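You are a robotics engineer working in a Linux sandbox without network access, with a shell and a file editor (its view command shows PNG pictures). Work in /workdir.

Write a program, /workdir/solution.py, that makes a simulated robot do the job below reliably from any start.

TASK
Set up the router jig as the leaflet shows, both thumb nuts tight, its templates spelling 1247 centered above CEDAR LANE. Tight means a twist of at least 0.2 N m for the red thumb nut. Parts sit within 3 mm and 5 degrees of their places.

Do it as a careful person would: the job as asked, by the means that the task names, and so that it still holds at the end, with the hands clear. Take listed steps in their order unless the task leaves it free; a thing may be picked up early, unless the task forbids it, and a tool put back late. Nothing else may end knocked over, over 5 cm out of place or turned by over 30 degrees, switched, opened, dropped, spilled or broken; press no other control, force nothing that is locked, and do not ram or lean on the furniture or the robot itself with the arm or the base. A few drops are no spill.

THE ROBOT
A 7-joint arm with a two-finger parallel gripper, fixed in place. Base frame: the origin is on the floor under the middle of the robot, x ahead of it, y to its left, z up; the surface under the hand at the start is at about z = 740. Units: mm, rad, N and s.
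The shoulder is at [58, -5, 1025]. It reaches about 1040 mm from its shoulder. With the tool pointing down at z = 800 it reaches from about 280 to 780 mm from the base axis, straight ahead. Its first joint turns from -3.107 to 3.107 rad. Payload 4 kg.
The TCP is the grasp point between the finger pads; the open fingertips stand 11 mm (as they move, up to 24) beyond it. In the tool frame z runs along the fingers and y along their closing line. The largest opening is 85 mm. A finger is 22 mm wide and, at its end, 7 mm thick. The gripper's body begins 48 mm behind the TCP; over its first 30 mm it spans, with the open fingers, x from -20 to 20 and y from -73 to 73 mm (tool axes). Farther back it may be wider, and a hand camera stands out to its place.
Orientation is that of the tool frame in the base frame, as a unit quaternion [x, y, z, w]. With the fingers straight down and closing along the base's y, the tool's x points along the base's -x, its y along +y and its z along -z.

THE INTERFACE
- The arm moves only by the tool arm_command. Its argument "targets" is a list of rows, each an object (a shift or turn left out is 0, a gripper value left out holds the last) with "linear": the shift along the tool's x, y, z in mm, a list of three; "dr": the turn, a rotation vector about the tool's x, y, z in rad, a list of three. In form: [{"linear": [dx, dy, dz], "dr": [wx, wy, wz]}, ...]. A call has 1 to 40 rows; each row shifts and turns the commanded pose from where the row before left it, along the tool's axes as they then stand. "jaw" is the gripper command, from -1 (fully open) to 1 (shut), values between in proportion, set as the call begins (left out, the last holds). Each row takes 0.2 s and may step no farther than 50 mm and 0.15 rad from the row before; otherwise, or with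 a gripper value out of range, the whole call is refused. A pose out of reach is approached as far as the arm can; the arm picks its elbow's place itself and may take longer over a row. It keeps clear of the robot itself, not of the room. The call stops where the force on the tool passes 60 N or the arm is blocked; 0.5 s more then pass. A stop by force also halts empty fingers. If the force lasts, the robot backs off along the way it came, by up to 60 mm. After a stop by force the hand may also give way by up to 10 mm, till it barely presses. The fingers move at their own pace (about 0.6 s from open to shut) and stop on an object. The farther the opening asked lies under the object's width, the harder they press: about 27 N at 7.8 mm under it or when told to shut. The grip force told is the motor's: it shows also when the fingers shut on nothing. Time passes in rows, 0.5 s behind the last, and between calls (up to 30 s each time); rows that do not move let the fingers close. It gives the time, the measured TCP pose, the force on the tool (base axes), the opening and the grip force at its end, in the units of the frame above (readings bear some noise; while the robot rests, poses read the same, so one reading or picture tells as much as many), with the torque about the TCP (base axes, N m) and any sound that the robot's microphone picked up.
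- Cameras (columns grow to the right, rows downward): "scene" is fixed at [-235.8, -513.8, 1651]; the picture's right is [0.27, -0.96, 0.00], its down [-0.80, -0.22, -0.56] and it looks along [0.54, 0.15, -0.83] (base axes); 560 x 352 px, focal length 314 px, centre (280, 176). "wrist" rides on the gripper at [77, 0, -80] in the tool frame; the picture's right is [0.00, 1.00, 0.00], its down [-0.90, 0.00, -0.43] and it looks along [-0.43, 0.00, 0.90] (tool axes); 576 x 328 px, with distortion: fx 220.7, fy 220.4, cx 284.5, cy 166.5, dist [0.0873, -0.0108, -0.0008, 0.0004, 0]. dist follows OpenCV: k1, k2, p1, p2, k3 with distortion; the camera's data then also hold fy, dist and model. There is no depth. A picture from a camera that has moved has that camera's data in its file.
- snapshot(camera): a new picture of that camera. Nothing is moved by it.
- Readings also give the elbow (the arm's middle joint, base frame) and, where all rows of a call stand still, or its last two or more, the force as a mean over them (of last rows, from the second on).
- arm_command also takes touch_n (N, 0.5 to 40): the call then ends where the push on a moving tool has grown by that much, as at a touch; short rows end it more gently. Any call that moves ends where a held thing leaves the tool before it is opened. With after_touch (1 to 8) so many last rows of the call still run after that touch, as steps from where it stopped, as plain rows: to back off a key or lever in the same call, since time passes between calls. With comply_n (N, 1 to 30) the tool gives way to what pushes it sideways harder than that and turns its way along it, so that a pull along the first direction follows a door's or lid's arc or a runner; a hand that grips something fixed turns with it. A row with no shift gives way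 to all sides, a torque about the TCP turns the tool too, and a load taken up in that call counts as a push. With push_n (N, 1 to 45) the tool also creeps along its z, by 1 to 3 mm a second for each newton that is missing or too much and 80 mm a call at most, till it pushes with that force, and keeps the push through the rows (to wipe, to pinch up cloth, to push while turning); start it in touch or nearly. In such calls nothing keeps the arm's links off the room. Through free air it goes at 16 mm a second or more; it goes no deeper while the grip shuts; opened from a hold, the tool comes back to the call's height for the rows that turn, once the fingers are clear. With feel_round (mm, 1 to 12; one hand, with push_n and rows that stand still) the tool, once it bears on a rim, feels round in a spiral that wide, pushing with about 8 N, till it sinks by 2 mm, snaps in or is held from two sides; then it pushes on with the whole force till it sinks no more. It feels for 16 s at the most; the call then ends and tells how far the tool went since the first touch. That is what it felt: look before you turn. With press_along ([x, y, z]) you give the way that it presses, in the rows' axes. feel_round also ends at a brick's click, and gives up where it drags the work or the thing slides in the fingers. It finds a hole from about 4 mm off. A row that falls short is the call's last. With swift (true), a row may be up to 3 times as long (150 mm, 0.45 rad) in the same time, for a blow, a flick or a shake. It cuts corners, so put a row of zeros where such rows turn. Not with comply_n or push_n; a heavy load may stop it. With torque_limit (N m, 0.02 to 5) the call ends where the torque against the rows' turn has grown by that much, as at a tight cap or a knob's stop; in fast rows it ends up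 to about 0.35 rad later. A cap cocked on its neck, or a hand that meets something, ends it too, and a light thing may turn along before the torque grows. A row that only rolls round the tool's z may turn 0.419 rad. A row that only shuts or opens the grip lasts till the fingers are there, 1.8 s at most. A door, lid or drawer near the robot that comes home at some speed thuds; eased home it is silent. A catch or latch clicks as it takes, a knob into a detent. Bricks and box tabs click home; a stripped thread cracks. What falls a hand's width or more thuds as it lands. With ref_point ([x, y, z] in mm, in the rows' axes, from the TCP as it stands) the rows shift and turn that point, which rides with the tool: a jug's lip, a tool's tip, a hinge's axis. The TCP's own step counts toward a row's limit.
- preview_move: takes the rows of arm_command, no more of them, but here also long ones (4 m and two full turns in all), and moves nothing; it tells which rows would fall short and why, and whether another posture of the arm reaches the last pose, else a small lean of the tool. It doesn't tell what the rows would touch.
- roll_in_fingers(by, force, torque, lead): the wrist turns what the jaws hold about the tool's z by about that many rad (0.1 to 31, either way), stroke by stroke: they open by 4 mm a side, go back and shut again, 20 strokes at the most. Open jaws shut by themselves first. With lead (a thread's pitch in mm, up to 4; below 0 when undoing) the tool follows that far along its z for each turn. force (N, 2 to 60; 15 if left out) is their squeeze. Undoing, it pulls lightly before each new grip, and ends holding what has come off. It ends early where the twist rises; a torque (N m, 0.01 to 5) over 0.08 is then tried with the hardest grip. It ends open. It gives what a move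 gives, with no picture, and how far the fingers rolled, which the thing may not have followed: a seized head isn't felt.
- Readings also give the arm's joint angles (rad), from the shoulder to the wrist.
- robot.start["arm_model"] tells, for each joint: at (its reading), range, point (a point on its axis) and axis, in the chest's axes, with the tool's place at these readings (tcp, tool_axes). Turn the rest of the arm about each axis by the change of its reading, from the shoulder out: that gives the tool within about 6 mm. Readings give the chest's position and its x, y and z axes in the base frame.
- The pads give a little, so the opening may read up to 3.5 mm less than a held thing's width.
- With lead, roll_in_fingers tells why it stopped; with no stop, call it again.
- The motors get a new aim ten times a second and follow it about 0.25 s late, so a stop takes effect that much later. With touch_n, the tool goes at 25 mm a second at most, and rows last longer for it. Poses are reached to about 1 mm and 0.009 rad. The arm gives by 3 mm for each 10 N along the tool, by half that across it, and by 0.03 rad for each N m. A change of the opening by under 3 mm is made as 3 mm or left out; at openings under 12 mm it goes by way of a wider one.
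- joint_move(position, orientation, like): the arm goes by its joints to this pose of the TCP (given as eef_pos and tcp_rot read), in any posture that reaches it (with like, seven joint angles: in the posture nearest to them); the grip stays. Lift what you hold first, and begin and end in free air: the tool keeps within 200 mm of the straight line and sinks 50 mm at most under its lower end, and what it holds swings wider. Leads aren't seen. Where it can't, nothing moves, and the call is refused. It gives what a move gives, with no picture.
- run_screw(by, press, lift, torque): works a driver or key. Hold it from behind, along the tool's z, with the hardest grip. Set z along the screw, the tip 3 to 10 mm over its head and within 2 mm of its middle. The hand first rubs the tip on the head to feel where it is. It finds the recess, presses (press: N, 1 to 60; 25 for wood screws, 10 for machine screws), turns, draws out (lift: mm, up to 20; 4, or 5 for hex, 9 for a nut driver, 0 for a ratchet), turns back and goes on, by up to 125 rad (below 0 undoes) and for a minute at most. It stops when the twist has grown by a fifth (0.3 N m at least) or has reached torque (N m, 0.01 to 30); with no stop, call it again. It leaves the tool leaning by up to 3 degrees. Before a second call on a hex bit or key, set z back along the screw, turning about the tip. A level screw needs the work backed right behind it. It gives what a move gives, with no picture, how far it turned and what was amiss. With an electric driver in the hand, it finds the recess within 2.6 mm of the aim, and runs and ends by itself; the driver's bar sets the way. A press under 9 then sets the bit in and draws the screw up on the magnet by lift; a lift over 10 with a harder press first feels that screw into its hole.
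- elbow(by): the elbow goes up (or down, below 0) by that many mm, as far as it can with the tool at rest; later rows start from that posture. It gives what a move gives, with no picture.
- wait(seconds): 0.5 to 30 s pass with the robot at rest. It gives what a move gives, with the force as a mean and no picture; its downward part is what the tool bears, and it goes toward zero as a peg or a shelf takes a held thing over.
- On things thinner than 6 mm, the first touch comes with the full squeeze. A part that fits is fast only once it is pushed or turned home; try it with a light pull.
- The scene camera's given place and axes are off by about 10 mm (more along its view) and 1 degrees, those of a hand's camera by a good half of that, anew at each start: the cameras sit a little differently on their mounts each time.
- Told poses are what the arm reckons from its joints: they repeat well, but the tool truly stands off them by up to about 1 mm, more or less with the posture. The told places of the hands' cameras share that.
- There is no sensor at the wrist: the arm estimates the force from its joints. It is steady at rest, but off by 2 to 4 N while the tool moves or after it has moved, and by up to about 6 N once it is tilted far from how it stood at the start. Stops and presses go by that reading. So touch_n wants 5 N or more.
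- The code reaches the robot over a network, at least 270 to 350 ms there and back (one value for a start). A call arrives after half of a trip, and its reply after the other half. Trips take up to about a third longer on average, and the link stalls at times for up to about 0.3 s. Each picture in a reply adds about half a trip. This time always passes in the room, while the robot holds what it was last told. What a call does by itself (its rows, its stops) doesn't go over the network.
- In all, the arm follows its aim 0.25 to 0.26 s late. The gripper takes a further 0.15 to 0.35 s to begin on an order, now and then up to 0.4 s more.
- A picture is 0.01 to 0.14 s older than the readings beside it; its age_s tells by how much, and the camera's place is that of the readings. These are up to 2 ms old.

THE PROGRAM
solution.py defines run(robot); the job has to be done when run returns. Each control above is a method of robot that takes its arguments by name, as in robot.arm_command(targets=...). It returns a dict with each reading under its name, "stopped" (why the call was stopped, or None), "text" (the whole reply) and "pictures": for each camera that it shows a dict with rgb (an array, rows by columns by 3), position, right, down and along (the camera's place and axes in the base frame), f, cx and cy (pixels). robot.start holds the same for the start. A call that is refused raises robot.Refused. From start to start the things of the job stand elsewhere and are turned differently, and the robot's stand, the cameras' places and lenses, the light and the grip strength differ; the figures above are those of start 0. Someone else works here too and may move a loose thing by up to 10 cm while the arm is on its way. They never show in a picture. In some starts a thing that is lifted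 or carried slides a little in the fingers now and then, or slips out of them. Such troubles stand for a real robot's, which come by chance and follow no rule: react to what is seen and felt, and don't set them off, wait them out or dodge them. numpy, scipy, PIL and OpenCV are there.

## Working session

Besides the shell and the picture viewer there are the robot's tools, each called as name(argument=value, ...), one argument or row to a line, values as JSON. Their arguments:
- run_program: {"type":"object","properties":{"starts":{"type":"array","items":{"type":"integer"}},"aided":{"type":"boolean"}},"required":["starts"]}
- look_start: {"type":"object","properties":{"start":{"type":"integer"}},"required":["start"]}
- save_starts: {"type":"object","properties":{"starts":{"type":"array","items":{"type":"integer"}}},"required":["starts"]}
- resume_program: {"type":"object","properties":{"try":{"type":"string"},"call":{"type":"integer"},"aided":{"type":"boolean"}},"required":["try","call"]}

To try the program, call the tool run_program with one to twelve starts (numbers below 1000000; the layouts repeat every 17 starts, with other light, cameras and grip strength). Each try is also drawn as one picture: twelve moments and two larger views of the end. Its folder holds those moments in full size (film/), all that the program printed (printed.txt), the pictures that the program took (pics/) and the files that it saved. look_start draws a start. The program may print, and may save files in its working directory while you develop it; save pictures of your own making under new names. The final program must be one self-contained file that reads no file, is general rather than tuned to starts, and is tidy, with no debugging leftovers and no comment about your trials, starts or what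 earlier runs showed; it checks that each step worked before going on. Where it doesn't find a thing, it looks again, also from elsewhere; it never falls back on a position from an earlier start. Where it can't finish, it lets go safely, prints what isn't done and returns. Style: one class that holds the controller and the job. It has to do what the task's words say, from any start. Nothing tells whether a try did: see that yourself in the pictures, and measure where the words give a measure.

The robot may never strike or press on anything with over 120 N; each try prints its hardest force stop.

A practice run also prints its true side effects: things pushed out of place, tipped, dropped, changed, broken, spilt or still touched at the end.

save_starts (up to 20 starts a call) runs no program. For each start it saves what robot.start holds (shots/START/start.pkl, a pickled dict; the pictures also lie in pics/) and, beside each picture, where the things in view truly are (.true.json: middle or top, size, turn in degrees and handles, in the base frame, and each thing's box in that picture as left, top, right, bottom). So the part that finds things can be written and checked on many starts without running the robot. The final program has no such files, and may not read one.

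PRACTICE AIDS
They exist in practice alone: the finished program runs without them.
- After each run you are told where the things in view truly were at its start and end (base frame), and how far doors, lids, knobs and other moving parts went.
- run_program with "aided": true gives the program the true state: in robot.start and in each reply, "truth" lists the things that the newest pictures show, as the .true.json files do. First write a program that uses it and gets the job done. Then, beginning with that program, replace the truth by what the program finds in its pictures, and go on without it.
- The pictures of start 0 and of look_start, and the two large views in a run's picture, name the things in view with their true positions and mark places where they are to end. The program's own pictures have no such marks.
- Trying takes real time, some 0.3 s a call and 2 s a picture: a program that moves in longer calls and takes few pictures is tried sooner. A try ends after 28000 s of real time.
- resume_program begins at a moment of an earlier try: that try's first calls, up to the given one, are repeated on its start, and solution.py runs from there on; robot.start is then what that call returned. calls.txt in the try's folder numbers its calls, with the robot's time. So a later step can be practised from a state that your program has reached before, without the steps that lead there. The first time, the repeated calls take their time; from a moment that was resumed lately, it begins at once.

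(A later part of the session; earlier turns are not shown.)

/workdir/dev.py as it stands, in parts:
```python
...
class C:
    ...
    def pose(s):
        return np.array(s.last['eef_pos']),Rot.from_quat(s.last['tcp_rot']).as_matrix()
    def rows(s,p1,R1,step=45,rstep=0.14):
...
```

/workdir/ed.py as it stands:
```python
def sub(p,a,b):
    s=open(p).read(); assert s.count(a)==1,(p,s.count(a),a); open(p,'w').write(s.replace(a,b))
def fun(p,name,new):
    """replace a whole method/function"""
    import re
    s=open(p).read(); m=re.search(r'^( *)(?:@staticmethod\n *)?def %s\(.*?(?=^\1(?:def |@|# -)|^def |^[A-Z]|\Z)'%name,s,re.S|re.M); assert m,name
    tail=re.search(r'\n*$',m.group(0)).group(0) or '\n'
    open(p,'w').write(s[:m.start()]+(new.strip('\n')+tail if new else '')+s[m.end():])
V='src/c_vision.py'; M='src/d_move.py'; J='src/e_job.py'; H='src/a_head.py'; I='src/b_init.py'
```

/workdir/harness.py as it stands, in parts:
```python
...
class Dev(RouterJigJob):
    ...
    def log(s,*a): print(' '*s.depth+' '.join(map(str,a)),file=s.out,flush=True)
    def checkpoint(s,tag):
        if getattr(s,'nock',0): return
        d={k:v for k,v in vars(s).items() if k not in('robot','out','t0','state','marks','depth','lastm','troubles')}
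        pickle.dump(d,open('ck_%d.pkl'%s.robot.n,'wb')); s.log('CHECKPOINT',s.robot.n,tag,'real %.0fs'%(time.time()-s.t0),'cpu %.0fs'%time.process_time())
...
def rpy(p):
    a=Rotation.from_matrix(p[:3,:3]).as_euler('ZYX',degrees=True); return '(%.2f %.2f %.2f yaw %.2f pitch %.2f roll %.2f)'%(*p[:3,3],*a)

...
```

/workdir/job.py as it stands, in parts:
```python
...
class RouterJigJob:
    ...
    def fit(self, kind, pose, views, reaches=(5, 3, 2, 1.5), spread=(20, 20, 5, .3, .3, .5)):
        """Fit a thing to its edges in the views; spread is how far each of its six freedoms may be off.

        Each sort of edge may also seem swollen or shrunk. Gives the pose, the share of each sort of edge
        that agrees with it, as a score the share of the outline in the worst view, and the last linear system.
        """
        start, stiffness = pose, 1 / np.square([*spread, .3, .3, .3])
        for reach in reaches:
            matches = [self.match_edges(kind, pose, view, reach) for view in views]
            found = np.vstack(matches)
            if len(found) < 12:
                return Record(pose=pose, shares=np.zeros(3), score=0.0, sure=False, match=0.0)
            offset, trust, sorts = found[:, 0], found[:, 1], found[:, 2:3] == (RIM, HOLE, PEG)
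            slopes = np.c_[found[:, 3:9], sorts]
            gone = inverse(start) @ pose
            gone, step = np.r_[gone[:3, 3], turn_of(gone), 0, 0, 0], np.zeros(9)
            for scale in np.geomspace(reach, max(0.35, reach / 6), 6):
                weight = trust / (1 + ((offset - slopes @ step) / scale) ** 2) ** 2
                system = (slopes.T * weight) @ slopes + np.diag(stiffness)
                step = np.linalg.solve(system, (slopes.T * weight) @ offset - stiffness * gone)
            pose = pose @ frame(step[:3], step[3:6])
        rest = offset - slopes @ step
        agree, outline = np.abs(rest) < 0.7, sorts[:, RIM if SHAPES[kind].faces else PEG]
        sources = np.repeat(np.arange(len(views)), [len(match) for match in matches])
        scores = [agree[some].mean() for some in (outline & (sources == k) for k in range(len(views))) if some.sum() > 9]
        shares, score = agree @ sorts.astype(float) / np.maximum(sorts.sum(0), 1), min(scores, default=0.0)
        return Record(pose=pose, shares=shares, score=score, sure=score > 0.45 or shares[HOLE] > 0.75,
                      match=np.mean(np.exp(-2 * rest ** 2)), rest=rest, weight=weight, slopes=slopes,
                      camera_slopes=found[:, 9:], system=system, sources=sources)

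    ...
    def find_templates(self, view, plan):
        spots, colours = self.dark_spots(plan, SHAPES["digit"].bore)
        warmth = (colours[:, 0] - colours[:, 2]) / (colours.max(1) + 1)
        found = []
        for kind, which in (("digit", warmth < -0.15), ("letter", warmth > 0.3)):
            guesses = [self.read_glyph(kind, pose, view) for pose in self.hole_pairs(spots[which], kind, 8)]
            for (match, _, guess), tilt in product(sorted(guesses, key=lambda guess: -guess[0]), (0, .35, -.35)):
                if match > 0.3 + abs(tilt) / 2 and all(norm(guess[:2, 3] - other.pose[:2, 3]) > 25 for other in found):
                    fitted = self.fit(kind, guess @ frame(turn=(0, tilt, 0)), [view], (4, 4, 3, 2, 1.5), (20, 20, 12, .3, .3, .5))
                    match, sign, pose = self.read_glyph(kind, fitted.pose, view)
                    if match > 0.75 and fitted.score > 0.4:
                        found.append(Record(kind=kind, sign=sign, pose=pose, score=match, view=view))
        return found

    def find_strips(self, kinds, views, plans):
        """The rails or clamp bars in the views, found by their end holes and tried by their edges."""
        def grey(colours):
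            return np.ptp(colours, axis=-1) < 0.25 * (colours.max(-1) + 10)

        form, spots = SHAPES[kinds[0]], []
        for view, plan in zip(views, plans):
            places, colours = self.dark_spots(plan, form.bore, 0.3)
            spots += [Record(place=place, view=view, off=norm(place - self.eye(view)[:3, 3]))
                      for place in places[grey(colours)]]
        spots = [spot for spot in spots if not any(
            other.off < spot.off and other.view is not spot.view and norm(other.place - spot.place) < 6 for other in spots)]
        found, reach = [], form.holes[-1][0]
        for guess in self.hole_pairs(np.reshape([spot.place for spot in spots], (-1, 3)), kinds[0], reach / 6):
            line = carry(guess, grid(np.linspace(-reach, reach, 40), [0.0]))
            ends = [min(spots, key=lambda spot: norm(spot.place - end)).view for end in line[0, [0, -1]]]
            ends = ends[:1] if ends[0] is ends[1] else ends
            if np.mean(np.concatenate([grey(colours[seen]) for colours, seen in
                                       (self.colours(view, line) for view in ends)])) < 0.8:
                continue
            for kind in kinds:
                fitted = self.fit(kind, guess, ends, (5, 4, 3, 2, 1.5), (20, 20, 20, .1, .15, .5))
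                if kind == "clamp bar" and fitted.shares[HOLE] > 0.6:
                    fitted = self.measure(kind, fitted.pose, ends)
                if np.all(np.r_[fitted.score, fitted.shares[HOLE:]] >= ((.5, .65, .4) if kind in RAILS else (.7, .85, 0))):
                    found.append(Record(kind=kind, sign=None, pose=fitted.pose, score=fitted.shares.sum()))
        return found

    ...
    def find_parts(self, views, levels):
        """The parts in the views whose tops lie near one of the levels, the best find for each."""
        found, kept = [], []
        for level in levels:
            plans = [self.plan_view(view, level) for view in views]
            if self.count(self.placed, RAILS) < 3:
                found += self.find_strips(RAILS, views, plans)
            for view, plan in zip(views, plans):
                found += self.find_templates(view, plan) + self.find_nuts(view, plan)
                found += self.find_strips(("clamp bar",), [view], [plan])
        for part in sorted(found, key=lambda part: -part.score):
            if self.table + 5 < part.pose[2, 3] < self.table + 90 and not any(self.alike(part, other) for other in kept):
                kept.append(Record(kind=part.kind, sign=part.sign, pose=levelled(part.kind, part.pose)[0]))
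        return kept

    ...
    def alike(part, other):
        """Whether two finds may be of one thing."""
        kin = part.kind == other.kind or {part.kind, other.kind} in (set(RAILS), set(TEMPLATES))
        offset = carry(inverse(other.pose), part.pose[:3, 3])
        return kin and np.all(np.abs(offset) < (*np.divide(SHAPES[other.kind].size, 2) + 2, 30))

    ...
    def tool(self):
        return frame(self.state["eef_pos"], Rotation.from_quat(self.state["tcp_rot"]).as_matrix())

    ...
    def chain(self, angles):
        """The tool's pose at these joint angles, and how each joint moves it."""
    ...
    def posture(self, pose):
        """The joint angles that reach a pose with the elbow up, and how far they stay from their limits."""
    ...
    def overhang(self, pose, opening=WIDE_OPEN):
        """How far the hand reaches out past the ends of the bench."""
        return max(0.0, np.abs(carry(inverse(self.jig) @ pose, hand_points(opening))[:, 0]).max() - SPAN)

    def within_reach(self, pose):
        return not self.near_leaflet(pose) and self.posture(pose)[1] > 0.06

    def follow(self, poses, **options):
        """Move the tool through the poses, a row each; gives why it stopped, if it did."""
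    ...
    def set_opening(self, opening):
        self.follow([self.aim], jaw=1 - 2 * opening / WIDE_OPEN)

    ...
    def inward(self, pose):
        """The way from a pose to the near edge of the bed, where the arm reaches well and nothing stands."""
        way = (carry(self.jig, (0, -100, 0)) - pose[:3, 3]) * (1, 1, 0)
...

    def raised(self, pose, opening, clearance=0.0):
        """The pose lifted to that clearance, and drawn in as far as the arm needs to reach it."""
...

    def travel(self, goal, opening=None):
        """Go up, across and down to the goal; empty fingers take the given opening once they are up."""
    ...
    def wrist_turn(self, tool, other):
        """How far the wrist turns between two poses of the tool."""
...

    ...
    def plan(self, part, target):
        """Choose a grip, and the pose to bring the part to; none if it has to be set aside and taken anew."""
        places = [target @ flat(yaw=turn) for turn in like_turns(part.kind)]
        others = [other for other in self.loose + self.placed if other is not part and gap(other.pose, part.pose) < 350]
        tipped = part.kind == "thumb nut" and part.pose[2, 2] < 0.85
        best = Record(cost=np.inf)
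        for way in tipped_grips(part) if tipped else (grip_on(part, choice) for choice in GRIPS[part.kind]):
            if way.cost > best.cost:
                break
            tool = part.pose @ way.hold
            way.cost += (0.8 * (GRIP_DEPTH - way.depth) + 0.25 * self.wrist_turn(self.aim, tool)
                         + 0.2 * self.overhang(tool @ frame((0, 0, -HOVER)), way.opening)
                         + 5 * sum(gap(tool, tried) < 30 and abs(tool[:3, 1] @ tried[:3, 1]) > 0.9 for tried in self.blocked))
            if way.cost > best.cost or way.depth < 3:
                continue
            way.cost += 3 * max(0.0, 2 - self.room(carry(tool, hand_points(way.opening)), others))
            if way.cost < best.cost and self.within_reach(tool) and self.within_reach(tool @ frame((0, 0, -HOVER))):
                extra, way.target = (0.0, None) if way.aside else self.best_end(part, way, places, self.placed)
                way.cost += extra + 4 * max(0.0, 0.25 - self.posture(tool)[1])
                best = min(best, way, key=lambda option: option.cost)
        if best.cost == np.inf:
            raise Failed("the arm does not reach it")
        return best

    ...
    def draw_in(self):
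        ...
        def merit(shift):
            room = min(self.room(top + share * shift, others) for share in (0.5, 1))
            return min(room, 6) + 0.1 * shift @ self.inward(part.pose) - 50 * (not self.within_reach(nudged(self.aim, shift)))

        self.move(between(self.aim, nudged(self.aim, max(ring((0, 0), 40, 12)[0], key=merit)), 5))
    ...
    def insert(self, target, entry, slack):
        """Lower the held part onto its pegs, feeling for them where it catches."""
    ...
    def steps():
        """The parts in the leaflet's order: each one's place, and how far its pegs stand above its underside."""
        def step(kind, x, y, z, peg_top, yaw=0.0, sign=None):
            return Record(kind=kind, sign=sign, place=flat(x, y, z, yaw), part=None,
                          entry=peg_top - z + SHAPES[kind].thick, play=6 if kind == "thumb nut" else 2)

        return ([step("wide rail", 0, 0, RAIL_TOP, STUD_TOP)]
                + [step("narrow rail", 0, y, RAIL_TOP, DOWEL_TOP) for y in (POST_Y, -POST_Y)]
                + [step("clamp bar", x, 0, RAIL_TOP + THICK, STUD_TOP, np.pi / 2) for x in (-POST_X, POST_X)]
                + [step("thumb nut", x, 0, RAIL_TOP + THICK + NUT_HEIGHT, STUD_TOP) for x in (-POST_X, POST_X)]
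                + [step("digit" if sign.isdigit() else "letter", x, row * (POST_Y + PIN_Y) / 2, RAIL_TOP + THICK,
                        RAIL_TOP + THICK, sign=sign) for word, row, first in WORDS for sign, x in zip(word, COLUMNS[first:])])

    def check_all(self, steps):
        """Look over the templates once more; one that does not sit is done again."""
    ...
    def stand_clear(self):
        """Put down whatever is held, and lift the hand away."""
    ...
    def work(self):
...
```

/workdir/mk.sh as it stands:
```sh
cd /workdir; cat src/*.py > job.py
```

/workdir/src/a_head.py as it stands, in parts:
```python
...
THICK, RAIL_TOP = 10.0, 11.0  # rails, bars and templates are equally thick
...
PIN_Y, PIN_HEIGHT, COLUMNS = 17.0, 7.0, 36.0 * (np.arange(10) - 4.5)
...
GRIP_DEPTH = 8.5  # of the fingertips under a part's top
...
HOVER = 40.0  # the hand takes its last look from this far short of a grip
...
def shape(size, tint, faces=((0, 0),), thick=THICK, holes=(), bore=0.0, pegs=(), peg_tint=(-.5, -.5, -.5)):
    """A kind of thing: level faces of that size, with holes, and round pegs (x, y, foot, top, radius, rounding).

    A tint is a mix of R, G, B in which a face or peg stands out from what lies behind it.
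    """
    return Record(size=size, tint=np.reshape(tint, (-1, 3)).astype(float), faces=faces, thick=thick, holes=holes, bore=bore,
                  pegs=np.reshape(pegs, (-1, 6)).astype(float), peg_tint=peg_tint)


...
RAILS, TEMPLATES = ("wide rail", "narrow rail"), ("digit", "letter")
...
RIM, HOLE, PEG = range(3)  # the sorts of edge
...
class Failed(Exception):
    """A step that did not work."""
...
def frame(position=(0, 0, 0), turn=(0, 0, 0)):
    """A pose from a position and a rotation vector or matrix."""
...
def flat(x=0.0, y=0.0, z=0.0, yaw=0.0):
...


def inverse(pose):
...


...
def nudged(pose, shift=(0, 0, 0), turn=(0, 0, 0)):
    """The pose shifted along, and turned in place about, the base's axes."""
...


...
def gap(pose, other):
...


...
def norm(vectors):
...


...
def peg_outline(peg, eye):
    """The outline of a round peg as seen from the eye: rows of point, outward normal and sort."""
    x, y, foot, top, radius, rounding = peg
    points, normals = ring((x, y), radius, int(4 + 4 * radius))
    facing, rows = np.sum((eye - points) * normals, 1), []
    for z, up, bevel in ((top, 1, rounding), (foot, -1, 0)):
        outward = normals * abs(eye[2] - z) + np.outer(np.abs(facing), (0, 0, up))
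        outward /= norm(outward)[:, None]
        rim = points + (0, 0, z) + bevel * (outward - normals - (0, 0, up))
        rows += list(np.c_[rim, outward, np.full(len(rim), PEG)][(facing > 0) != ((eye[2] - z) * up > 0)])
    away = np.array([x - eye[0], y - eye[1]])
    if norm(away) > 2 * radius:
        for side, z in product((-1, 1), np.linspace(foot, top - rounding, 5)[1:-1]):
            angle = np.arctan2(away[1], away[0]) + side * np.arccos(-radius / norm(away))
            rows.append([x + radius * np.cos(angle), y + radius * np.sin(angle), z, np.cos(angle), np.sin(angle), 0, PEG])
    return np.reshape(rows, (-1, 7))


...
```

```bash
cd /workdir; cat > e2.py <<'E'
from ed import *
sub(H,'''    return Record(size=size, tint=np.reshape(tint, (-1, 3)).astype(float), faces=faces, thick=thick, holes=holes, bore=bore,
                  pegs=''','''    return Record(size=size, tint=np.reshape(tint, (-1, 3)).astype(float), faces=faces, thick=thick, holes=holes,
                  bore=bore, pegs=''')
sub(H,'''            rows.append([x + radius * np.cos(angle), y + radius * np.sin(angle), z, np.cos(angle), np.sin(angle), 0, PEG])
''','''            cos, sin = np.cos(angle), np.sin(angle)
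            rows.append([x + radius * cos, y + radius * sin, z, cos, sin, 0, PEG])
''')
sub(V,'''        scores = [agree[some].mean() for some in (outline & (sources == k) for k in range(len(views))) if some.sum() > 9]
''','''        outlines = [outline & (sources == k) for k in range(len(views))]
        scores = [agree[some].mean() for some in outlines if some.sum() > 9]
''')
sub(V,'''                    fitted = self.fit(kind, guess @ frame(turn=(0, tilt, 0)), [view], (4, 4, 3, 2, 1.5), (20, 20, 12, .3, .3, .5))
''','''                    fitted = self.fit(kind, guess @ frame(turn=(0, tilt, 0)), [view], (4, 4, 3, 2, 1.5),
                                      (20, 20, 12, .3, .3, .5))
''')
sub(V,'''        spots = [spot for spot in spots if not any(
            other.off < spot.off and other.view is not spot.view and norm(other.place - spot.place) < 6 for other in spots)]
''','''        spots = [spot for spot in spots if not any(other.off < spot.off and other.view is not spot.view
                                                   and norm(other.place - spot.place) < 6 for other in spots)]
''')
sub(V,'''                if np.all(np.r_[fitted.score, fitted.shares[HOLE:]] >= ((.5, .65, .4) if kind in RAILS else (.7, .85, 0))):
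''','''                least = (.5, .65, .4) if kind in RAILS else (.7, .85, 0)
                if np.all(np.r_[fitted.score, fitted.shares[HOLE:]] >= least):
''')
sub(V,'''            if self.table + 5 < part.pose[2, 3] < self.table + 90 and not any(self.alike(part, other) for other in kept):
''','''            if 5 < part.pose[2, 3] - self.table < 90 and not any(self.alike(part, other) for other in kept):
''')
sub(J,'''            way.cost += (0.8 * (GRIP_DEPTH - way.depth) + 0.25 * self.wrist_turn(self.aim, tool)
                         + 0.2 * self.overhang(tool @ frame((0, 0, -HOVER)), way.opening)
                         + 5 * sum(gap(tool, tried) < 30 and abs(tool[:3, 1] @ tried[:3, 1]) > 0.9 for tried in self.blocked))
''','''            failures = sum(gap(tool, tried) < 30 and abs(tool[:3, 1] @ tried[:3, 1]) > 0.9 for tried in self.blocked)
            way.cost += (0.8 * (GRIP_DEPTH - way.depth) + 0.25 * self.wrist_turn(self.aim, tool)
                         + 0.2 * self.overhang(tool @ frame((0, 0, -HOVER)), way.opening) + 5 * failures)
''')
sub(J,'''            return min(room, 6) + 0.1 * shift @ self.inward(part.pose) - 50 * (not self.within_reach(nudged(self.aim, shift)))
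''','''            reached = self.within_reach(nudged(self.aim, shift))
            return min(room, 6) + 0.1 * shift @ self.inward(part.pose) + 50 * reached
''')
sub(J,'''                        RAIL_TOP + THICK, sign=sign) for word, row, first in WORDS for sign, x in zip(word, COLUMNS[first:])])
''','''                        RAIL_TOP + THICK, sign=sign)
                   for word, row, first in WORDS for sign, x in zip(word, COLUMNS[first:])])
''')
E
python e2.py; sh mk.sh; awk 'length>120{print FILENAME":"FNR": "length}' src/*.py
cat > stress.py <<'E'
"""dev only: lets parts fall on the way, to practise the recovery"""
from harness import *
class Stress(Dev):
    chance=0.6
    def install(s,step):
        s.rng=getattr(s,'rng',None) or np.random.default_rng(int(abs(s.jig[0,3]*1000+s.jig[1,3]*77))%100000)
        s.todrop=s.rng.random()<(s.chance if step.sign else 0.5)
        try: super().install(step)
        except s.troubles as e:
            s.log('STEPFAIL',step.kind,step.sign,e); print('STEPFAIL',step.kind,step.sign,e)
            if not step.sign: raise
            if s.held: s.stand_clear(); s.held=None
            s.blocked=[]; step.sign=None
    def line_up(s,target,entry):
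        if s.todrop:
            s.todrop=False; w=s.held.way.width
            goal=target@flat(z=entry+5)@inverse(s.held.grip); r=s.rng.random()
            a,b=s.raised(s.aim,w),s.raised(goal,w)
            if r<0.3: mid=nudged(b,(0,0,-s.rng.random()*max(0,b[2,3]-goal[2,3]))); v=np.array((0,0,0.))
            else:
                u=s.rng.uniform(0,1) if r<0.75 else s.rng.uniform(0.75,1)
                q=s.posture(a)[0]*(1-u)+s.posture(b)[0]*u; mid=s.raised(s.chain(q)[0],w)
                v=(s.chain(q+0.01*(s.posture(b)[0]-s.posture(a)[0]))[0]-s.chain(q)[0])[:3,3]*(1,1,0); v=v/max(norm(v),1e-6)*s.rng.uniform(0,30)
                if not(s.within_reach(nudged(mid,-2*v)) and s.within_reach(nudged(mid,2*v))): v*=0
            s.travel(nudged(mid,-2*v)); s.checkpoint('drop')
            s.follow([nudged(mid,k*v) for k in (-1,0,1,2)],jaw=1-2*(w+4)/85); s.set_opening(0)
            s.log('DROP',s.held.kind,s.held.sign,rpy(inverse(s.jig)@mid@s.held.grip),'v %.0f'%(5*norm(v)))
            raise Failed('dropped on purpose')
        super().line_up(target,entry)
E
cat > solution.py <<'E'
import sys; sys.path.insert(0,'/workdir')
from stress import *
def run(robot):
    j=Stress(robot)
    try: j.work()
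    except Exception: traceback.print_exc(file=j.out); traceback.print_exc(limit=-2)
    j.checkpoint('end')
E
python -c "import stress"; df -h /workdir | tail -1; du -sh runs
```

```text
/dev/vda        252G  6.3G   75G   8% /
3.9G	runs
```

run_program(
  starts=[342,344,345,347,348,351,352,353,354,340],
)

```text
start 342: the program ran to its end; ended at 1180 s after 471 calls; force stops 0; side effects: none; picture: runs/024_start342/film.png
truly, at the start (base frame, mm): router jig bed middle [397.0, -428.0, 775.0], turned -135.0 degrees; narrow pin rail middle [365.0, -125.0, 763.0], turned 44.0 degrees; wide pin rail middle [273.0, -281.0, 764.0], turned -138.0 degrees; narrow pin rail middle [307.0, -319.0, 764.0], turned -138.0 degrees; clamp bar middle [692.0, -221.0, 753.0], turned 135.0 degrees; clamp bar middle [159.0, -782.0, 753.0], turned -162.0 degrees; number one template middle [582.0, -111.0, 753.0], turned -135.0 degrees; number two template middle [108.0, -562.0, 753.0], turned -131.0 degrees; number four template middle [482.0, -95.0, 753.0], turned -135.0 degrees; number seven template middle [77.0, -687.0, 753.0], turned 60.0 degrees; letter c template middle [7.0, -554.0, 753.0], turned -131.0 degrees; letter e template middle [594.0, 20.0, 752.0], turned -90.0 degrees; letter d template middle [142.0, -631.0, 753.0], turned 129.0 degrees; letter a template middle [598.0, -212.0, 753.0], turned -135.0 degrees; letter r template middle [46.0, -509.0, 753.0], turned -131.0 degrees; letter l template middle [524.0, -53.0, 753.0], turned -135.0 degrees
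truly, at the end (base frame, mm): router jig bed middle [397.0, -428.0, 775.0], turned -135.0 degrees; narrow pin rail middle [354.0, -386.0, 787.0], turned 45.0 degrees; wide pin rail middle [396.0, -428.0, 787.0], turned -135.0 degrees; narrow pin rail middle [439.0, -470.0, 787.0], turned -135.0 degrees; clamp bar middle [542.0, -283.0, 794.0], turned 45.0 degrees; clamp bar middle [252.0, -573.0, 794.0], turned -135.0 degrees; number one template middle [582.0, -111.0, 753.0], turned -135.0 degrees; number four template middle [482.0, -95.0, 753.0], turned -135.0 degrees; letter c template middle [7.0, -554.0, 753.0], turned -131.0 degrees; letter e template middle [594.0, 20.0, 752.0], turned -90.0 degrees; letter a template middle [598.0, -210.0, 753.0], turned -135.0 degrees; letter l template middle [524.0, -53.0, 753.0], turned -135.0 degrees; letter n template middle [624.0, -69.0, 753.0], turned -135.0 degrees; letter e template middle [-32.0, -600.0, 753.0], turned -131.0 degrees; red thumb nut middle [629.0, -308.0, 752.0], turned -86.0 degrees; number five template middle [641.0, -170.0, 753.0], turned -135.0 degrees
STEPFAIL thumb nut None the fingers met something
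Stopped, as the fingers met something. Not done: thumb nut, thumb nut, digit 1, digit 2, digit 4, digit 7, letter C, letter E, letter D, letter A, letter R, letter L, letter A, letter N, letter E.

start 344: the program ran to its end; ended at 835 s after 320 calls; force stops 0; side effects: none; picture: runs/024_start344/film.png
truly, at the start (base frame, mm): router jig bed middle [483.0, 78.0, 775.0], turned -90.0 degrees; narrow pin rail middle [258.0, 64.0, 764.0], turned -91.0 degrees; wide pin rail middle [309.0, 64.0, 764.0], turned -91.0 degrees; narrow pin rail middle [360.0, 63.0, 764.0], turned -91.0 degrees; clamp bar middle [550.0, 499.0, 753.0], turned 172.0 degrees; clamp bar middle [546.0, -277.0, 753.0], turned -180.0 degrees; number one template middle [390.0, 433.0, 753.0], turned -90.0 degrees; number two template middle [358.0, -208.0, 753.0], turned 171.0 degrees; number four template middle [308.0, 373.0, 753.0], turned -90.0 degrees; number seven template middle [390.0, -337.0, 753.0], turned -90.0 degrees; letter c template middle [287.0, -258.0, 753.0], turned -116.0 degrees; letter e template middle [260.0, 490.0, 753.0], turned -75.0 degrees; letter d template middle [471.0, -286.0, 753.0], turned -74.0 degrees; letter a template middle [520.0, 342.0, 753.0], turned -100.0 degrees; letter r template middle [462.0, -210.0, 753.0], turned 33.0 degrees; letter l template middle [308.0, 433.0, 753.0], turned -90.0 degrees
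truly, at the end (base frame, mm): router jig bed middle [482.0, 78.0, 775.0], turned -90.0 degrees; narrow pin rail middle [422.0, 78.0, 787.0], turned -90.0 degrees; wide pin rail middle [482.0, 78.0, 787.0], turned -90.0 degrees; narrow pin rail middle [542.0, 79.0, 787.0], turned -90.0 degrees; clamp bar middle [482.0, 283.0, 794.0], turned 90.0 degrees; clamp bar middle [481.0, 287.0, 811.0], turned -89.0 degrees; number one template middle [390.0, 433.0, 753.0], turned -90.0 degrees; number two template middle [358.0, -208.0, 753.0], turned 171.0 degrees; number four template middle [308.0, 373.0, 753.0], turned -90.0 degrees; number seven template middle [390.0, -337.0, 753.0], turned -90.0 degrees; letter c template middle [287.0, -258.0, 753.0], turned -116.0 degrees; letter e template middle [260.0, 490.0, 753.0], turned -75.0 degrees; letter d template middle [471.0, -286.0, 753.0], turned -74.0 degrees; letter a template middle [520.0, 342.0, 753.0], turned -100.0 degrees; letter r template middle [462.0, -210.0, 753.0], turned 33.0 degrees; letter l template middle [308.0, 433.0, 753.0], turned -90.0 degrees
STEPFAIL clamp bar None the arm does not reach it
Stopped, as the arm does not reach it. Not done: clamp bar, clamp bar, thumb nut, thumb nut, digit 1, digit 2, digit 4, digit 7, letter C, letter E, letter D, letter A, letter R, letter L, letter A, letter N, letter E.

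start 345: the program ran to its end; ended at 2056 s after 661 calls; force stops 0; side effects: none; picture: runs/024_start345/film.png
truly, at the start (base frame, mm): router jig bed middle [361.0, -393.0, 775.0], turned -135.0 degrees; narrow pin rail middle [194.0, -239.0, 764.0], turned -134.0 degrees; wide pin rail middle [231.0, -275.0, 764.0], turned -134.0 degrees; narrow pin rail middle [268.0, -311.0, 764.0], turned -134.0 degrees; clamp bar middle [657.0, -186.0, 753.0], turned 135.0 degrees; clamp bar middle [132.0, -753.0, 753.0], turned 44.0 degrees; number one template middle [547.0, -76.0, 753.0], turned -135.0 degrees; number two template middle [189.0, -653.0, 753.0], turned 7.0 degrees; number four template middle [446.0, -60.0, 753.0], turned -135.0 degrees; number seven template middle [27.0, -672.0, 753.0], turned -28.0 degrees; letter c template middle [-14.0, -520.0, 753.0], turned -135.0 degrees; letter e template middle [530.0, 43.0, 753.0], turned 93.0 degrees; letter d template middle [146.0, -594.0, 753.0], turned -135.0 degrees; letter a template middle [552.0, -174.0, 753.0], turned -74.0 degrees; letter r template middle [29.0, -477.0, 753.0], turned -135.0 degrees; letter l template middle [468.0, 0.0, 753.0], turned 42.0 degrees
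truly, at the end (base frame, mm): router jig bed middle [306.0, -339.0, 775.0], turned -139.0 degrees; narrow pin rail middle [375.0, -425.0, 769.0], turned -130.0 degrees; wide pin rail middle [306.0, -339.0, 787.0], turned -139.0 degrees; narrow pin rail middle [345.0, -384.0, 787.0], turned -139.0 degrees; clamp bar middle [657.0, -186.0, 753.0], turned 135.0 degrees; clamp bar middle [132.0, -753.0, 753.0], turned 44.0 degrees; number one template middle [547.0, -76.0, 753.0], turned -135.0 degrees; number two template middle [189.0, -654.0, 753.0], turned 7.0 degrees; number four template middle [446.0, -60.0, 753.0], turned -135.0 degrees; number seven template middle [27.0, -673.0, 753.0], turned -28.0 degrees; letter c template middle [-14.0, -520.0, 753.0], turned -135.0 degrees; letter e template middle [530.0, 43.0, 753.0], turned 93.0 degrees; letter d template middle [145.0, -594.0, 753.0], turned -135.0 degrees; letter a template middle [552.0, -174.0, 753.0], turned -74.0 degrees; letter r template middle [28.0, -478.0, 753.0], turned -135.0 degrees; letter l template middle [468.0, 0.0, 753.0], turned 42.0 degrees
  return _methods._mean(a, axis=axis, dtype=dtype,
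  ret = ret.dtype.type(ret / rcount)
STEPFAIL narrow rail None it is no longer where it was
Stopped, as it is no longer where it was. Not done: narrow rail, narrow rail, clamp bar, clamp bar, thumb nut, thumb nut, digit 1, digit 2, digit 4, digit 7, letter C, letter E, letter D, letter A, letter R, letter L, letter A, letter N, letter E.

start 347: the program ran to its end; ended at 855 s after 229 calls; force stops 0; side effects: none; picture: runs/024_start347/film.png
truly, at the start (base frame, mm): router jig bed middle [397.0, -428.0, 775.0], turned -135.0 degrees; narrow pin rail middle [235.0, -247.0, 764.0], turned -137.0 degrees; wide pin rail middle [269.0, -285.0, 764.0], turned -137.0 degrees; narrow pin rail middle [304.0, -323.0, 764.0], turned -137.0 degrees; clamp bar middle [731.0, -240.0, 752.0], turned -172.0 degrees; clamp bar middle [194.0, -713.0, 753.0], turned 139.0 degrees; number one template middle [592.0, -87.0, 753.0], turned -90.0 degrees; number two template middle [116.0, -565.0, 753.0], turned -131.0 degrees; number four template middle [482.0, -95.0, 753.0], turned -135.0 degrees; number seven template middle [41.0, -686.0, 753.0], turned 139.0 degrees; letter c template middle [15.0, -556.0, 753.0], turned -131.0 degrees; letter e template middle [612.0, 4.0, 751.0], turned 170.0 degrees; letter d template middle [179.0, -620.0, 753.0], turned -131.0 degrees; letter a template middle [598.0, -212.0, 753.0], turned -135.0 degrees; letter r template middle [55.0, -511.0, 753.0], turned -131.0 degrees; letter l template middle [524.0, -53.0, 753.0], turned -135.0 degrees
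truly, at the end (base frame, mm): router jig bed middle [397.0, -428.0, 775.0], turned -135.0 degrees; narrow pin rail middle [439.0, -470.0, 787.0], turned -135.0 degrees; wide pin rail middle [396.0, -428.0, 787.0], turned -135.0 degrees; narrow pin rail middle [325.0, -346.0, 746.0], turned -137.0 degrees; clamp bar middle [731.0, -240.0, 752.0], turned -172.0 degrees; clamp bar middle [194.0, -713.0, 753.0], turned 139.0 degrees; number one template middle [592.0, -87.0, 753.0], turned -90.0 degrees; number two template middle [116.0, -565.0, 753.0], turned -131.0 degrees; number four template middle [482.0, -95.0, 753.0], turned -135.0 degrees; number seven template middle [41.0, -686.0, 753.0], turned 139.0 degrees; letter c template middle [15.0, -556.0, 753.0], turned -131.0 degrees; letter e template middle [612.0, 4.0, 751.0], turned 170.0 degrees; letter d template middle [179.0, -620.0, 753.0], turned -131.0 degrees; letter a template middle [598.0, -212.0, 753.0], turned -135.0 degrees; letter r template middle [55.0, -511.0, 753.0], turned -131.0 degrees; letter l template middle [524.0, -53.0, 753.0], turned -135.0 degrees
STEPFAIL narrow rail None it is nowhere to be seen
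Stopped, as it is nowhere to be seen. Not done: narrow rail, clamp bar, clamp bar, thumb nut, thumb nut, digit 1, digit 2, digit 4, digit 7, letter C, letter E, letter D, letter A, letter R, letter L, letter A, letter N, letter E.

start 348: the program ran to its end; ended at 917 s after 387 calls; force stops 3, the hardest at 60 N; side effects: none; picture: runs/024_start348/film.png
truly, at the start (base frame, mm): router jig bed middle [432.0, -322.0, 775.0], turned -135.0 degrees; narrow pin rail middle [259.0, -172.0, 764.0], turned -136.0 degrees; wide pin rail middle [295.0, -209.0, 764.0], turned -136.0 degrees; narrow pin rail middle [330.0, -246.0, 764.0], turned -136.0 degrees; clamp bar middle [785.0, -89.0, 753.0], turned -55.0 degrees; clamp bar middle [240.0, -632.0, 753.0], turned 136.0 degrees; number one template middle [617.0, -5.0, 753.0], turned -135.0 degrees; number two template middle [170.0, -480.0, 753.0], turned -134.0 degrees; number four template middle [501.0, 14.0, 753.0], turned 123.0 degrees; number seven template middle [86.0, -566.0, 753.0], turned -134.0 degrees; letter c template middle [69.0, -466.0, 753.0], turned -134.0 degrees; letter e template middle [590.0, 166.0, 750.0], turned -158.0 degrees; letter d template middle [214.0, -581.0, 753.0], turned -59.0 degrees; letter a template middle [634.0, -106.0, 753.0], turned -135.0 degrees; letter r template middle [72.0, -386.0, 751.0], turned -37.0 degrees; letter l template middle [574.0, 79.0, 753.0], turned -170.0 degrees
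truly, at the end (base frame, mm): router jig bed middle [431.0, -322.0, 775.0], turned -135.0 degrees; narrow pin rail middle [389.0, -280.0, 787.0], turned -135.0 degrees; wide pin rail middle [432.0, -321.0, 787.0], turned -135.0 degrees; narrow pin rail middle [474.0, -364.0, 787.0], turned -135.0 degrees; clamp bar middle [577.0, -177.0, 794.0], turned -135.0 degrees; clamp bar middle [272.0, -500.0, 753.0], turned -135.0 degrees; number one template middle [617.0, -5.0, 753.0], turned -135.0 degrees; number two template middle [167.0, -482.0, 753.0], turned -139.0 degrees; number four template middle [501.0, 14.0, 753.0], turned 123.0 degrees; number seven template middle [86.0, -566.0, 753.0], turned -134.0 degrees; letter c template middle [69.0, -466.0, 753.0], turned -134.0 degrees; letter e template middle [590.0, 166.0, 750.0], turned -158.0 degrees; letter d template middle [214.0, -581.0, 753.0], turned -59.0 degrees; letter a template middle [634.0, -106.0, 753.0], turned -135.0 degrees; letter r template middle [72.0, -386.0, 751.0], turned -37.0 degrees; letter l template middle [574.0, 79.0, 753.0], turned -170.0 degrees
STEPFAIL clamp bar None a move was stopped: the arm fell short
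Stopped, as a move was stopped: the arm fell short. Not done: clamp bar, thumb nut, thumb nut, digit 1, digit 2, digit 4, digit 7, letter C, letter E, letter D, letter A, letter R, letter L, letter A, letter N, letter E.

start 351: the program ran to its end; ended at 808 s after 173 calls; force stops 0; side effects: none; picture: runs/024_start351/film.png
truly, at the start (base frame, mm): router jig bed middle [483.0, 78.0, 775.0], turned -90.0 degrees; narrow pin rail middle [248.0, 78.0, 764.0], turned -90.0 degrees; wide pin rail middle [299.0, 78.0, 764.0], turned -90.0 degrees; narrow pin rail middle [350.0, 78.0, 764.0], turned -90.0 degrees; clamp bar middle [578.0, 414.0, 751.0], turned -7.0 degrees; clamp bar middle [554.0, -282.0, 753.0], turned -179.0 degrees; number one template middle [390.0, 433.0, 753.0], turned -90.0 degrees; number two template middle [352.0, -218.0, 753.0], turned 167.0 degrees; number four template middle [281.0, 369.0, 753.0], turned 55.0 degrees; number seven template middle [398.0, -344.0, 753.0], turned -89.0 degrees; letter c template middle [316.0, -285.0, 753.0], turned -89.0 degrees; letter e template middle [274.0, 527.0, 753.0], turned -163.0 degrees; letter d template middle [480.0, -223.0, 753.0], turned -89.0 degrees; letter a template middle [518.0, 523.0, 753.0], turned 177.0 degrees; letter r template middle [285.0, -222.0, 753.0], turned 176.0 degrees; letter l template middle [308.0, 433.0, 753.0], turned -90.0 degrees
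truly, at the end (base frame, mm): router jig bed middle [483.0, 78.0, 775.0], turned -90.0 degrees; narrow pin rail middle [247.0, 78.0, 764.0], turned -90.0 degrees; wide pin rail middle [376.0, 85.0, 761.0], turned -90.0 degrees; narrow pin rail middle [341.0, 78.0, 764.0], turned -87.0 degrees; clamp bar middle [578.0, 414.0, 751.0], turned -7.0 degrees; clamp bar middle [554.0, -282.0, 753.0], turned -179.0 degrees; number one template middle [390.0, 433.0, 753.0], turned -90.0 degrees; number two template middle [352.0, -218.0, 753.0], turned 167.0 degrees; number four template middle [281.0, 369.0, 753.0], turned 55.0 degrees; number seven template middle [398.0, -344.0, 753.0], turned -89.0 degrees; letter c template middle [316.0, -285.0, 753.0], turned -89.0 degrees; letter e template middle [274.0, 527.0, 753.0], turned -163.0 degrees; letter d template middle [480.0, -223.0, 753.0], turned -89.0 degrees; letter a template middle [518.0, 523.0, 753.0], turned 177.0 degrees; letter r template middle [285.0, -222.0, 753.0], turned 176.0 degrees; letter l template middle [308.0, 433.0, 753.0], turned -90.0 degrees
STEPFAIL wide rail None it is nowhere to be seen
Stopped, as it is nowhere to be seen. Not done: wide rail, narrow rail, narrow rail, clamp bar, clamp bar, thumb nut, thumb nut, digit 1, digit 2, digit 4, digit 7, letter C, letter E, letter D, letter A, letter R, letter L, letter A, letter N, letter E.

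start 352: the program ran to its end; ended at 3441 s after 1075 calls; force stops 0; side effects: none; picture: runs/024_start352/film.png
truly, at the start (base frame, mm): router jig bed middle [483.0, -22.0, 775.0], turned -90.0 degrees; narrow pin rail middle [258.0, -36.0, 764.0], turned -90.0 degrees; wide pin rail middle [308.0, -36.0, 764.0], turned -90.0 degrees; narrow pin rail middle [360.0, -36.0, 764.0], turned -90.0 degrees; clamp bar middle [560.0, 357.0, 753.0], turned -159.0 degrees; clamp bar middle [546.0, -377.0, 753.0], turned -180.0 degrees; number one template middle [390.0, 333.0, 753.0], turned -90.0 degrees; number two template middle [390.0, -317.0, 753.0], turned -90.0 degrees; number four template middle [304.0, 249.0, 753.0], turned -144.0 degrees; number seven template middle [390.0, -437.0, 753.0], turned -90.0 degrees; letter c template middle [308.0, -377.0, 753.0], turned -90.0 degrees; letter e template middle [308.0, 393.0, 753.0], turned -90.0 degrees; letter d template middle [473.0, -317.0, 753.0], turned -90.0 degrees; letter a template middle [473.0, 273.0, 753.0], turned -90.0 degrees; letter r template middle [291.0, -322.0, 753.0], turned 111.0 degrees; letter l template middle [308.0, 333.0, 753.0], turned -90.0 degrees
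truly, at the end (base frame, mm): router jig bed middle [467.0, -23.0, 775.0], turned -86.0 degrees; narrow pin rail middle [408.0, -27.0, 787.0], turned -86.0 degrees; wide pin rail middle [467.0, -23.0, 787.0], turned -86.0 degrees; narrow pin rail middle [526.0, -19.0, 787.0], turned -86.0 degrees; clamp bar middle [451.0, 180.0, 794.0], turned 94.0 degrees; clamp bar middle [309.0, -36.0, 753.0], turned -150.0 degrees; number one template middle [390.0, 333.0, 753.0], turned -90.0 degrees; number two template middle [390.0, -317.0, 753.0], turned -90.0 degrees; number four template middle [304.0, 249.0, 753.0], turned -144.0 degrees; number seven template middle [390.0, -437.0, 753.0], turned -90.0 degrees; letter c template middle [308.0, -377.0, 753.0], turned -90.0 degrees; letter e template middle [308.0, 393.0, 753.0], turned -90.0 degrees; letter d template middle [473.0, -317.0, 753.0], turned -90.0 degrees; letter a template middle [473.0, 273.0, 753.0], turned -90.0 degrees; letter r template middle [291.0, -322.0, 753.0], turned 111.0 degrees; letter l template middle [308.0, 333.0, 753.0], turned -90.0 degrees
STEPFAIL clamp bar None it does not go onto its pegs
Stopped, as it does not go onto its pegs. Not done: clamp bar, clamp bar, thumb nut, thumb nut, digit 1, digit 2, digit 4, digit 7, letter C, letter E, letter D, letter A, letter R, letter L, letter A, letter N, letter E.

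start 353: the program ran to its end; ended at 874 s after 318 calls; force stops 0; side effects: none; picture: runs/024_start353/film.png
truly, at the start (base frame, mm): router jig bed middle [432.0, -322.0, 775.0], turned -135.0 degrees; narrow pin rail middle [261.0, -168.0, 764.0], turned -133.0 degrees; wide pin rail middle [298.0, -203.0, 764.0], turned -133.0 degrees; narrow pin rail middle [335.0, -238.0, 764.0], turned -133.0 degrees; clamp bar middle [799.0, -35.0, 752.0], turned 109.0 degrees; clamp bar middle [225.0, -617.0, 753.0], turned 135.0 degrees; number one template middle [617.0, -5.0, 753.0], turned -135.0 degrees; number two template middle [158.0, -465.0, 753.0], turned -135.0 degrees; number four template middle [499.0, 0.0, 753.0], turned -83.0 degrees; number seven template middle [78.0, -558.0, 753.0], turned 101.0 degrees; letter c template middle [98.0, -431.0, 753.0], turned -54.0 degrees; letter e template middle [602.0, 95.0, 753.0], turned -135.0 degrees; letter d template middle [179.0, -554.0, 753.0], turned 141.0 degrees; letter a template middle [652.0, -151.0, 753.0], turned -60.0 degrees; letter r template middle [64.0, -362.0, 750.0], turned -25.0 degrees; letter l template middle [559.0, 53.0, 753.0], turned -135.0 degrees
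truly, at the end (base frame, mm): router jig bed middle [432.0, -322.0, 775.0], turned -135.0 degrees; narrow pin rail middle [390.0, -279.0, 787.0], turned -135.0 degrees; wide pin rail middle [432.0, -321.0, 787.0], turned -135.0 degrees; narrow pin rail middle [475.0, -364.0, 787.0], turned -135.0 degrees; clamp bar middle [654.0, -188.0, 766.0], turned -82.0 degrees; clamp bar middle [576.0, -177.0, 794.0], turned -135.0 degrees; number one template middle [617.0, -5.0, 753.0], turned -135.0 degrees; number two template middle [158.0, -465.0, 753.0], turned -135.0 degrees; number four template middle [499.0, 0.0, 753.0], turned -83.0 degrees; number seven template middle [78.0, -558.0, 753.0], turned 101.0 degrees; letter c template middle [98.0, -431.0, 753.0], turned -54.0 degrees; letter e template middle [602.0, 95.0, 753.0], turned -135.0 degrees; letter d template middle [179.0, -554.0, 753.0], turned 141.0 degrees; letter a template middle [651.0, -152.0, 755.0], turned -60.0 degrees; letter r template middle [64.0, -362.0, 750.0], turned -25.0 degrees; letter l template middle [559.0, 53.0, 753.0], turned -135.0 degrees
STEPFAIL clamp bar None it is nowhere to be seen
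Stopped, as it is nowhere to be seen. Not done: clamp bar, thumb nut, thumb nut, digit 1, digit 2, digit 4, digit 7, letter C, letter E, letter D, letter A, letter R, letter L, letter A, letter N, letter E.

start 354: the program ran to its end; ended at 997 s after 278 calls; force stops 0; side effects: none; picture: runs/024_start354/film.png
truly, at the start (base frame, mm): router jig bed middle [467.0, -357.0, 775.0], turned -135.0 degrees; narrow pin rail middle [312.0, -179.0, 764.0], turned -134.0 degrees; wide pin rail middle [349.0, -215.0, 764.0], turned -134.0 degrees; narrow pin rail middle [385.0, -250.0, 764.0], turned -134.0 degrees; clamp bar middle [763.0, -151.0, 753.0], turned 135.0 degrees; clamp bar middle [222.0, -713.0, 753.0], turned -67.0 degrees; number one template middle [653.0, -40.0, 753.0], turned -135.0 degrees; number two template middle [193.0, -500.0, 753.0], turned -135.0 degrees; number four template middle [552.0, -25.0, 753.0], turned -135.0 degrees; number seven template middle [108.0, -585.0, 753.0], turned -135.0 degrees; letter c template middle [93.0, -484.0, 753.0], turned -135.0 degrees; letter e template middle [625.0, 86.0, 753.0], turned -129.0 degrees; letter d template middle [233.0, -564.0, 753.0], turned 89.0 degrees; letter a template middle [669.0, -142.0, 753.0], turned -135.0 degrees; letter r template middle [135.0, -442.0, 753.0], turned -135.0 degrees; letter l template middle [595.0, 18.0, 753.0], turned -135.0 degrees
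truly, at the end (base frame, mm): router jig bed middle [467.0, -357.0, 775.0], turned -135.0 degrees; narrow pin rail middle [510.0, -399.0, 787.0], turned -135.0 degrees; wide pin rail middle [467.0, -357.0, 787.0], turned -135.0 degrees; narrow pin rail middle [469.0, -343.0, 801.0], turned -135.0 degrees; clamp bar middle [763.0, -151.0, 753.0], turned 135.0 degrees; clamp bar middle [222.0, -713.0, 753.0], turned -67.0 degrees; number two template middle [193.0, -500.0, 753.0], turned -135.0 degrees; number seven template middle [108.0, -585.0, 753.0], turned -135.0 degrees; letter c template middle [93.0, -484.0, 753.0], turned -135.0 degrees; letter e template middle [625.0, 86.0, 753.0], turned -129.0 degrees; letter d template middle [233.0, -564.0, 753.0], turned 89.0 degrees; letter a template middle [669.0, -142.0, 753.0], turned -135.0 degrees; letter r template middle [135.0, -442.0, 753.0], turned -135.0 degrees; letter a template middle [150.0, -542.0, 753.0], turned -135.0 degrees; letter e template middle [49.0, -544.0, 753.0], turned -17.0 degrees; red thumb nut middle [754.0, -57.0, 755.0], turned 45.0 degrees
STEPFAIL narrow rail None it is nowhere to be seen
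Stopped, as it is nowhere to be seen. Not done: narrow rail, clamp bar, clamp bar, thumb nut, thumb nut, digit 1, digit 2, digit 4, digit 7, letter C, letter E, letter D, letter A, letter R, letter L, letter A, letter N, letter E.

start 340: the program ran to its end; ended at 1155 s after 376 calls; force stops 0; side effects: none; picture: runs/024_start340/film.png
truly, at the start (base frame, mm): router jig bed middle [397.0, -357.0, 775.0], turned -135.0 degrees; narrow pin rail middle [230.0, -191.0, 764.0], turned -135.0 degrees; wide pin rail middle [266.0, -227.0, 764.0], turned -135.0 degrees; narrow pin rail middle [303.0, -263.0, 764.0], turned -135.0 degrees; clamp bar middle [692.0, -151.0, 753.0], turned 135.0 degrees; clamp bar middle [186.0, -658.0, 753.0], turned 137.0 degrees; number one template middle [582.0, -40.0, 753.0], turned -135.0 degrees; number two template middle [113.0, -508.0, 753.0], turned -133.0 degrees; number four template middle [455.0, -37.0, 753.0], turned 155.0 degrees; number seven template middle [31.0, -596.0, 753.0], turned -133.0 degrees; letter c template middle [29.0, -500.0, 753.0], turned 46.0 degrees; letter e template middle [566.0, 60.0, 753.0], turned -135.0 degrees; letter d template middle [153.0, -594.0, 753.0], turned -78.0 degrees; letter a template middle [598.0, -142.0, 753.0], turned -135.0 degrees; letter r template middle [53.0, -452.0, 753.0], turned -133.0 degrees; letter l template middle [487.0, 57.0, 751.0], turned -159.0 degrees
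truly, at the end (base frame, mm): router jig bed middle [397.0, -357.0, 775.0], turned -135.0 degrees; narrow pin rail middle [230.0, -191.0, 764.0], turned -135.0 degrees; wide pin rail middle [397.0, -358.0, 787.0], turned -135.0 degrees; narrow pin rail middle [371.0, -333.0, 787.0], turned -135.0 degrees; clamp bar middle [692.0, -151.0, 753.0], turned 135.0 degrees; clamp bar middle [186.0, -658.0, 753.0], turned 137.0 degrees; number one template middle [582.0, -40.0, 753.0], turned -135.0 degrees; number two template middle [113.0, -508.0, 753.0], turned -133.0 degrees; number four template middle [455.0, -37.0, 753.0], turned 155.0 degrees; number seven template middle [31.0, -596.0, 753.0], turned -133.0 degrees; letter c template middle [29.0, -500.0, 753.0], turned 46.0 degrees; letter e template middle [566.0, 60.0, 753.0], turned -135.0 degrees; letter d template middle [153.0, -594.0, 753.0], turned -78.0 degrees; letter a template middle [598.0, -142.0, 753.0], turned -135.0 degrees; letter r template middle [53.0, -452.0, 753.0], turned -133.0 degrees; letter l template middle [487.0, 57.0, 751.0], turned -159.0 degrees
STEPFAIL narrow rail None the fingers met something
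Stopped, as the fingers met something. Not done: narrow rail, narrow rail, clamp bar, clamp bar, thumb nut, thumb nut, digit 1, digit 2, digit 4, digit 7, letter C, letter E, letter D, letter A, letter R, letter L, letter A, letter N, letter E.
```

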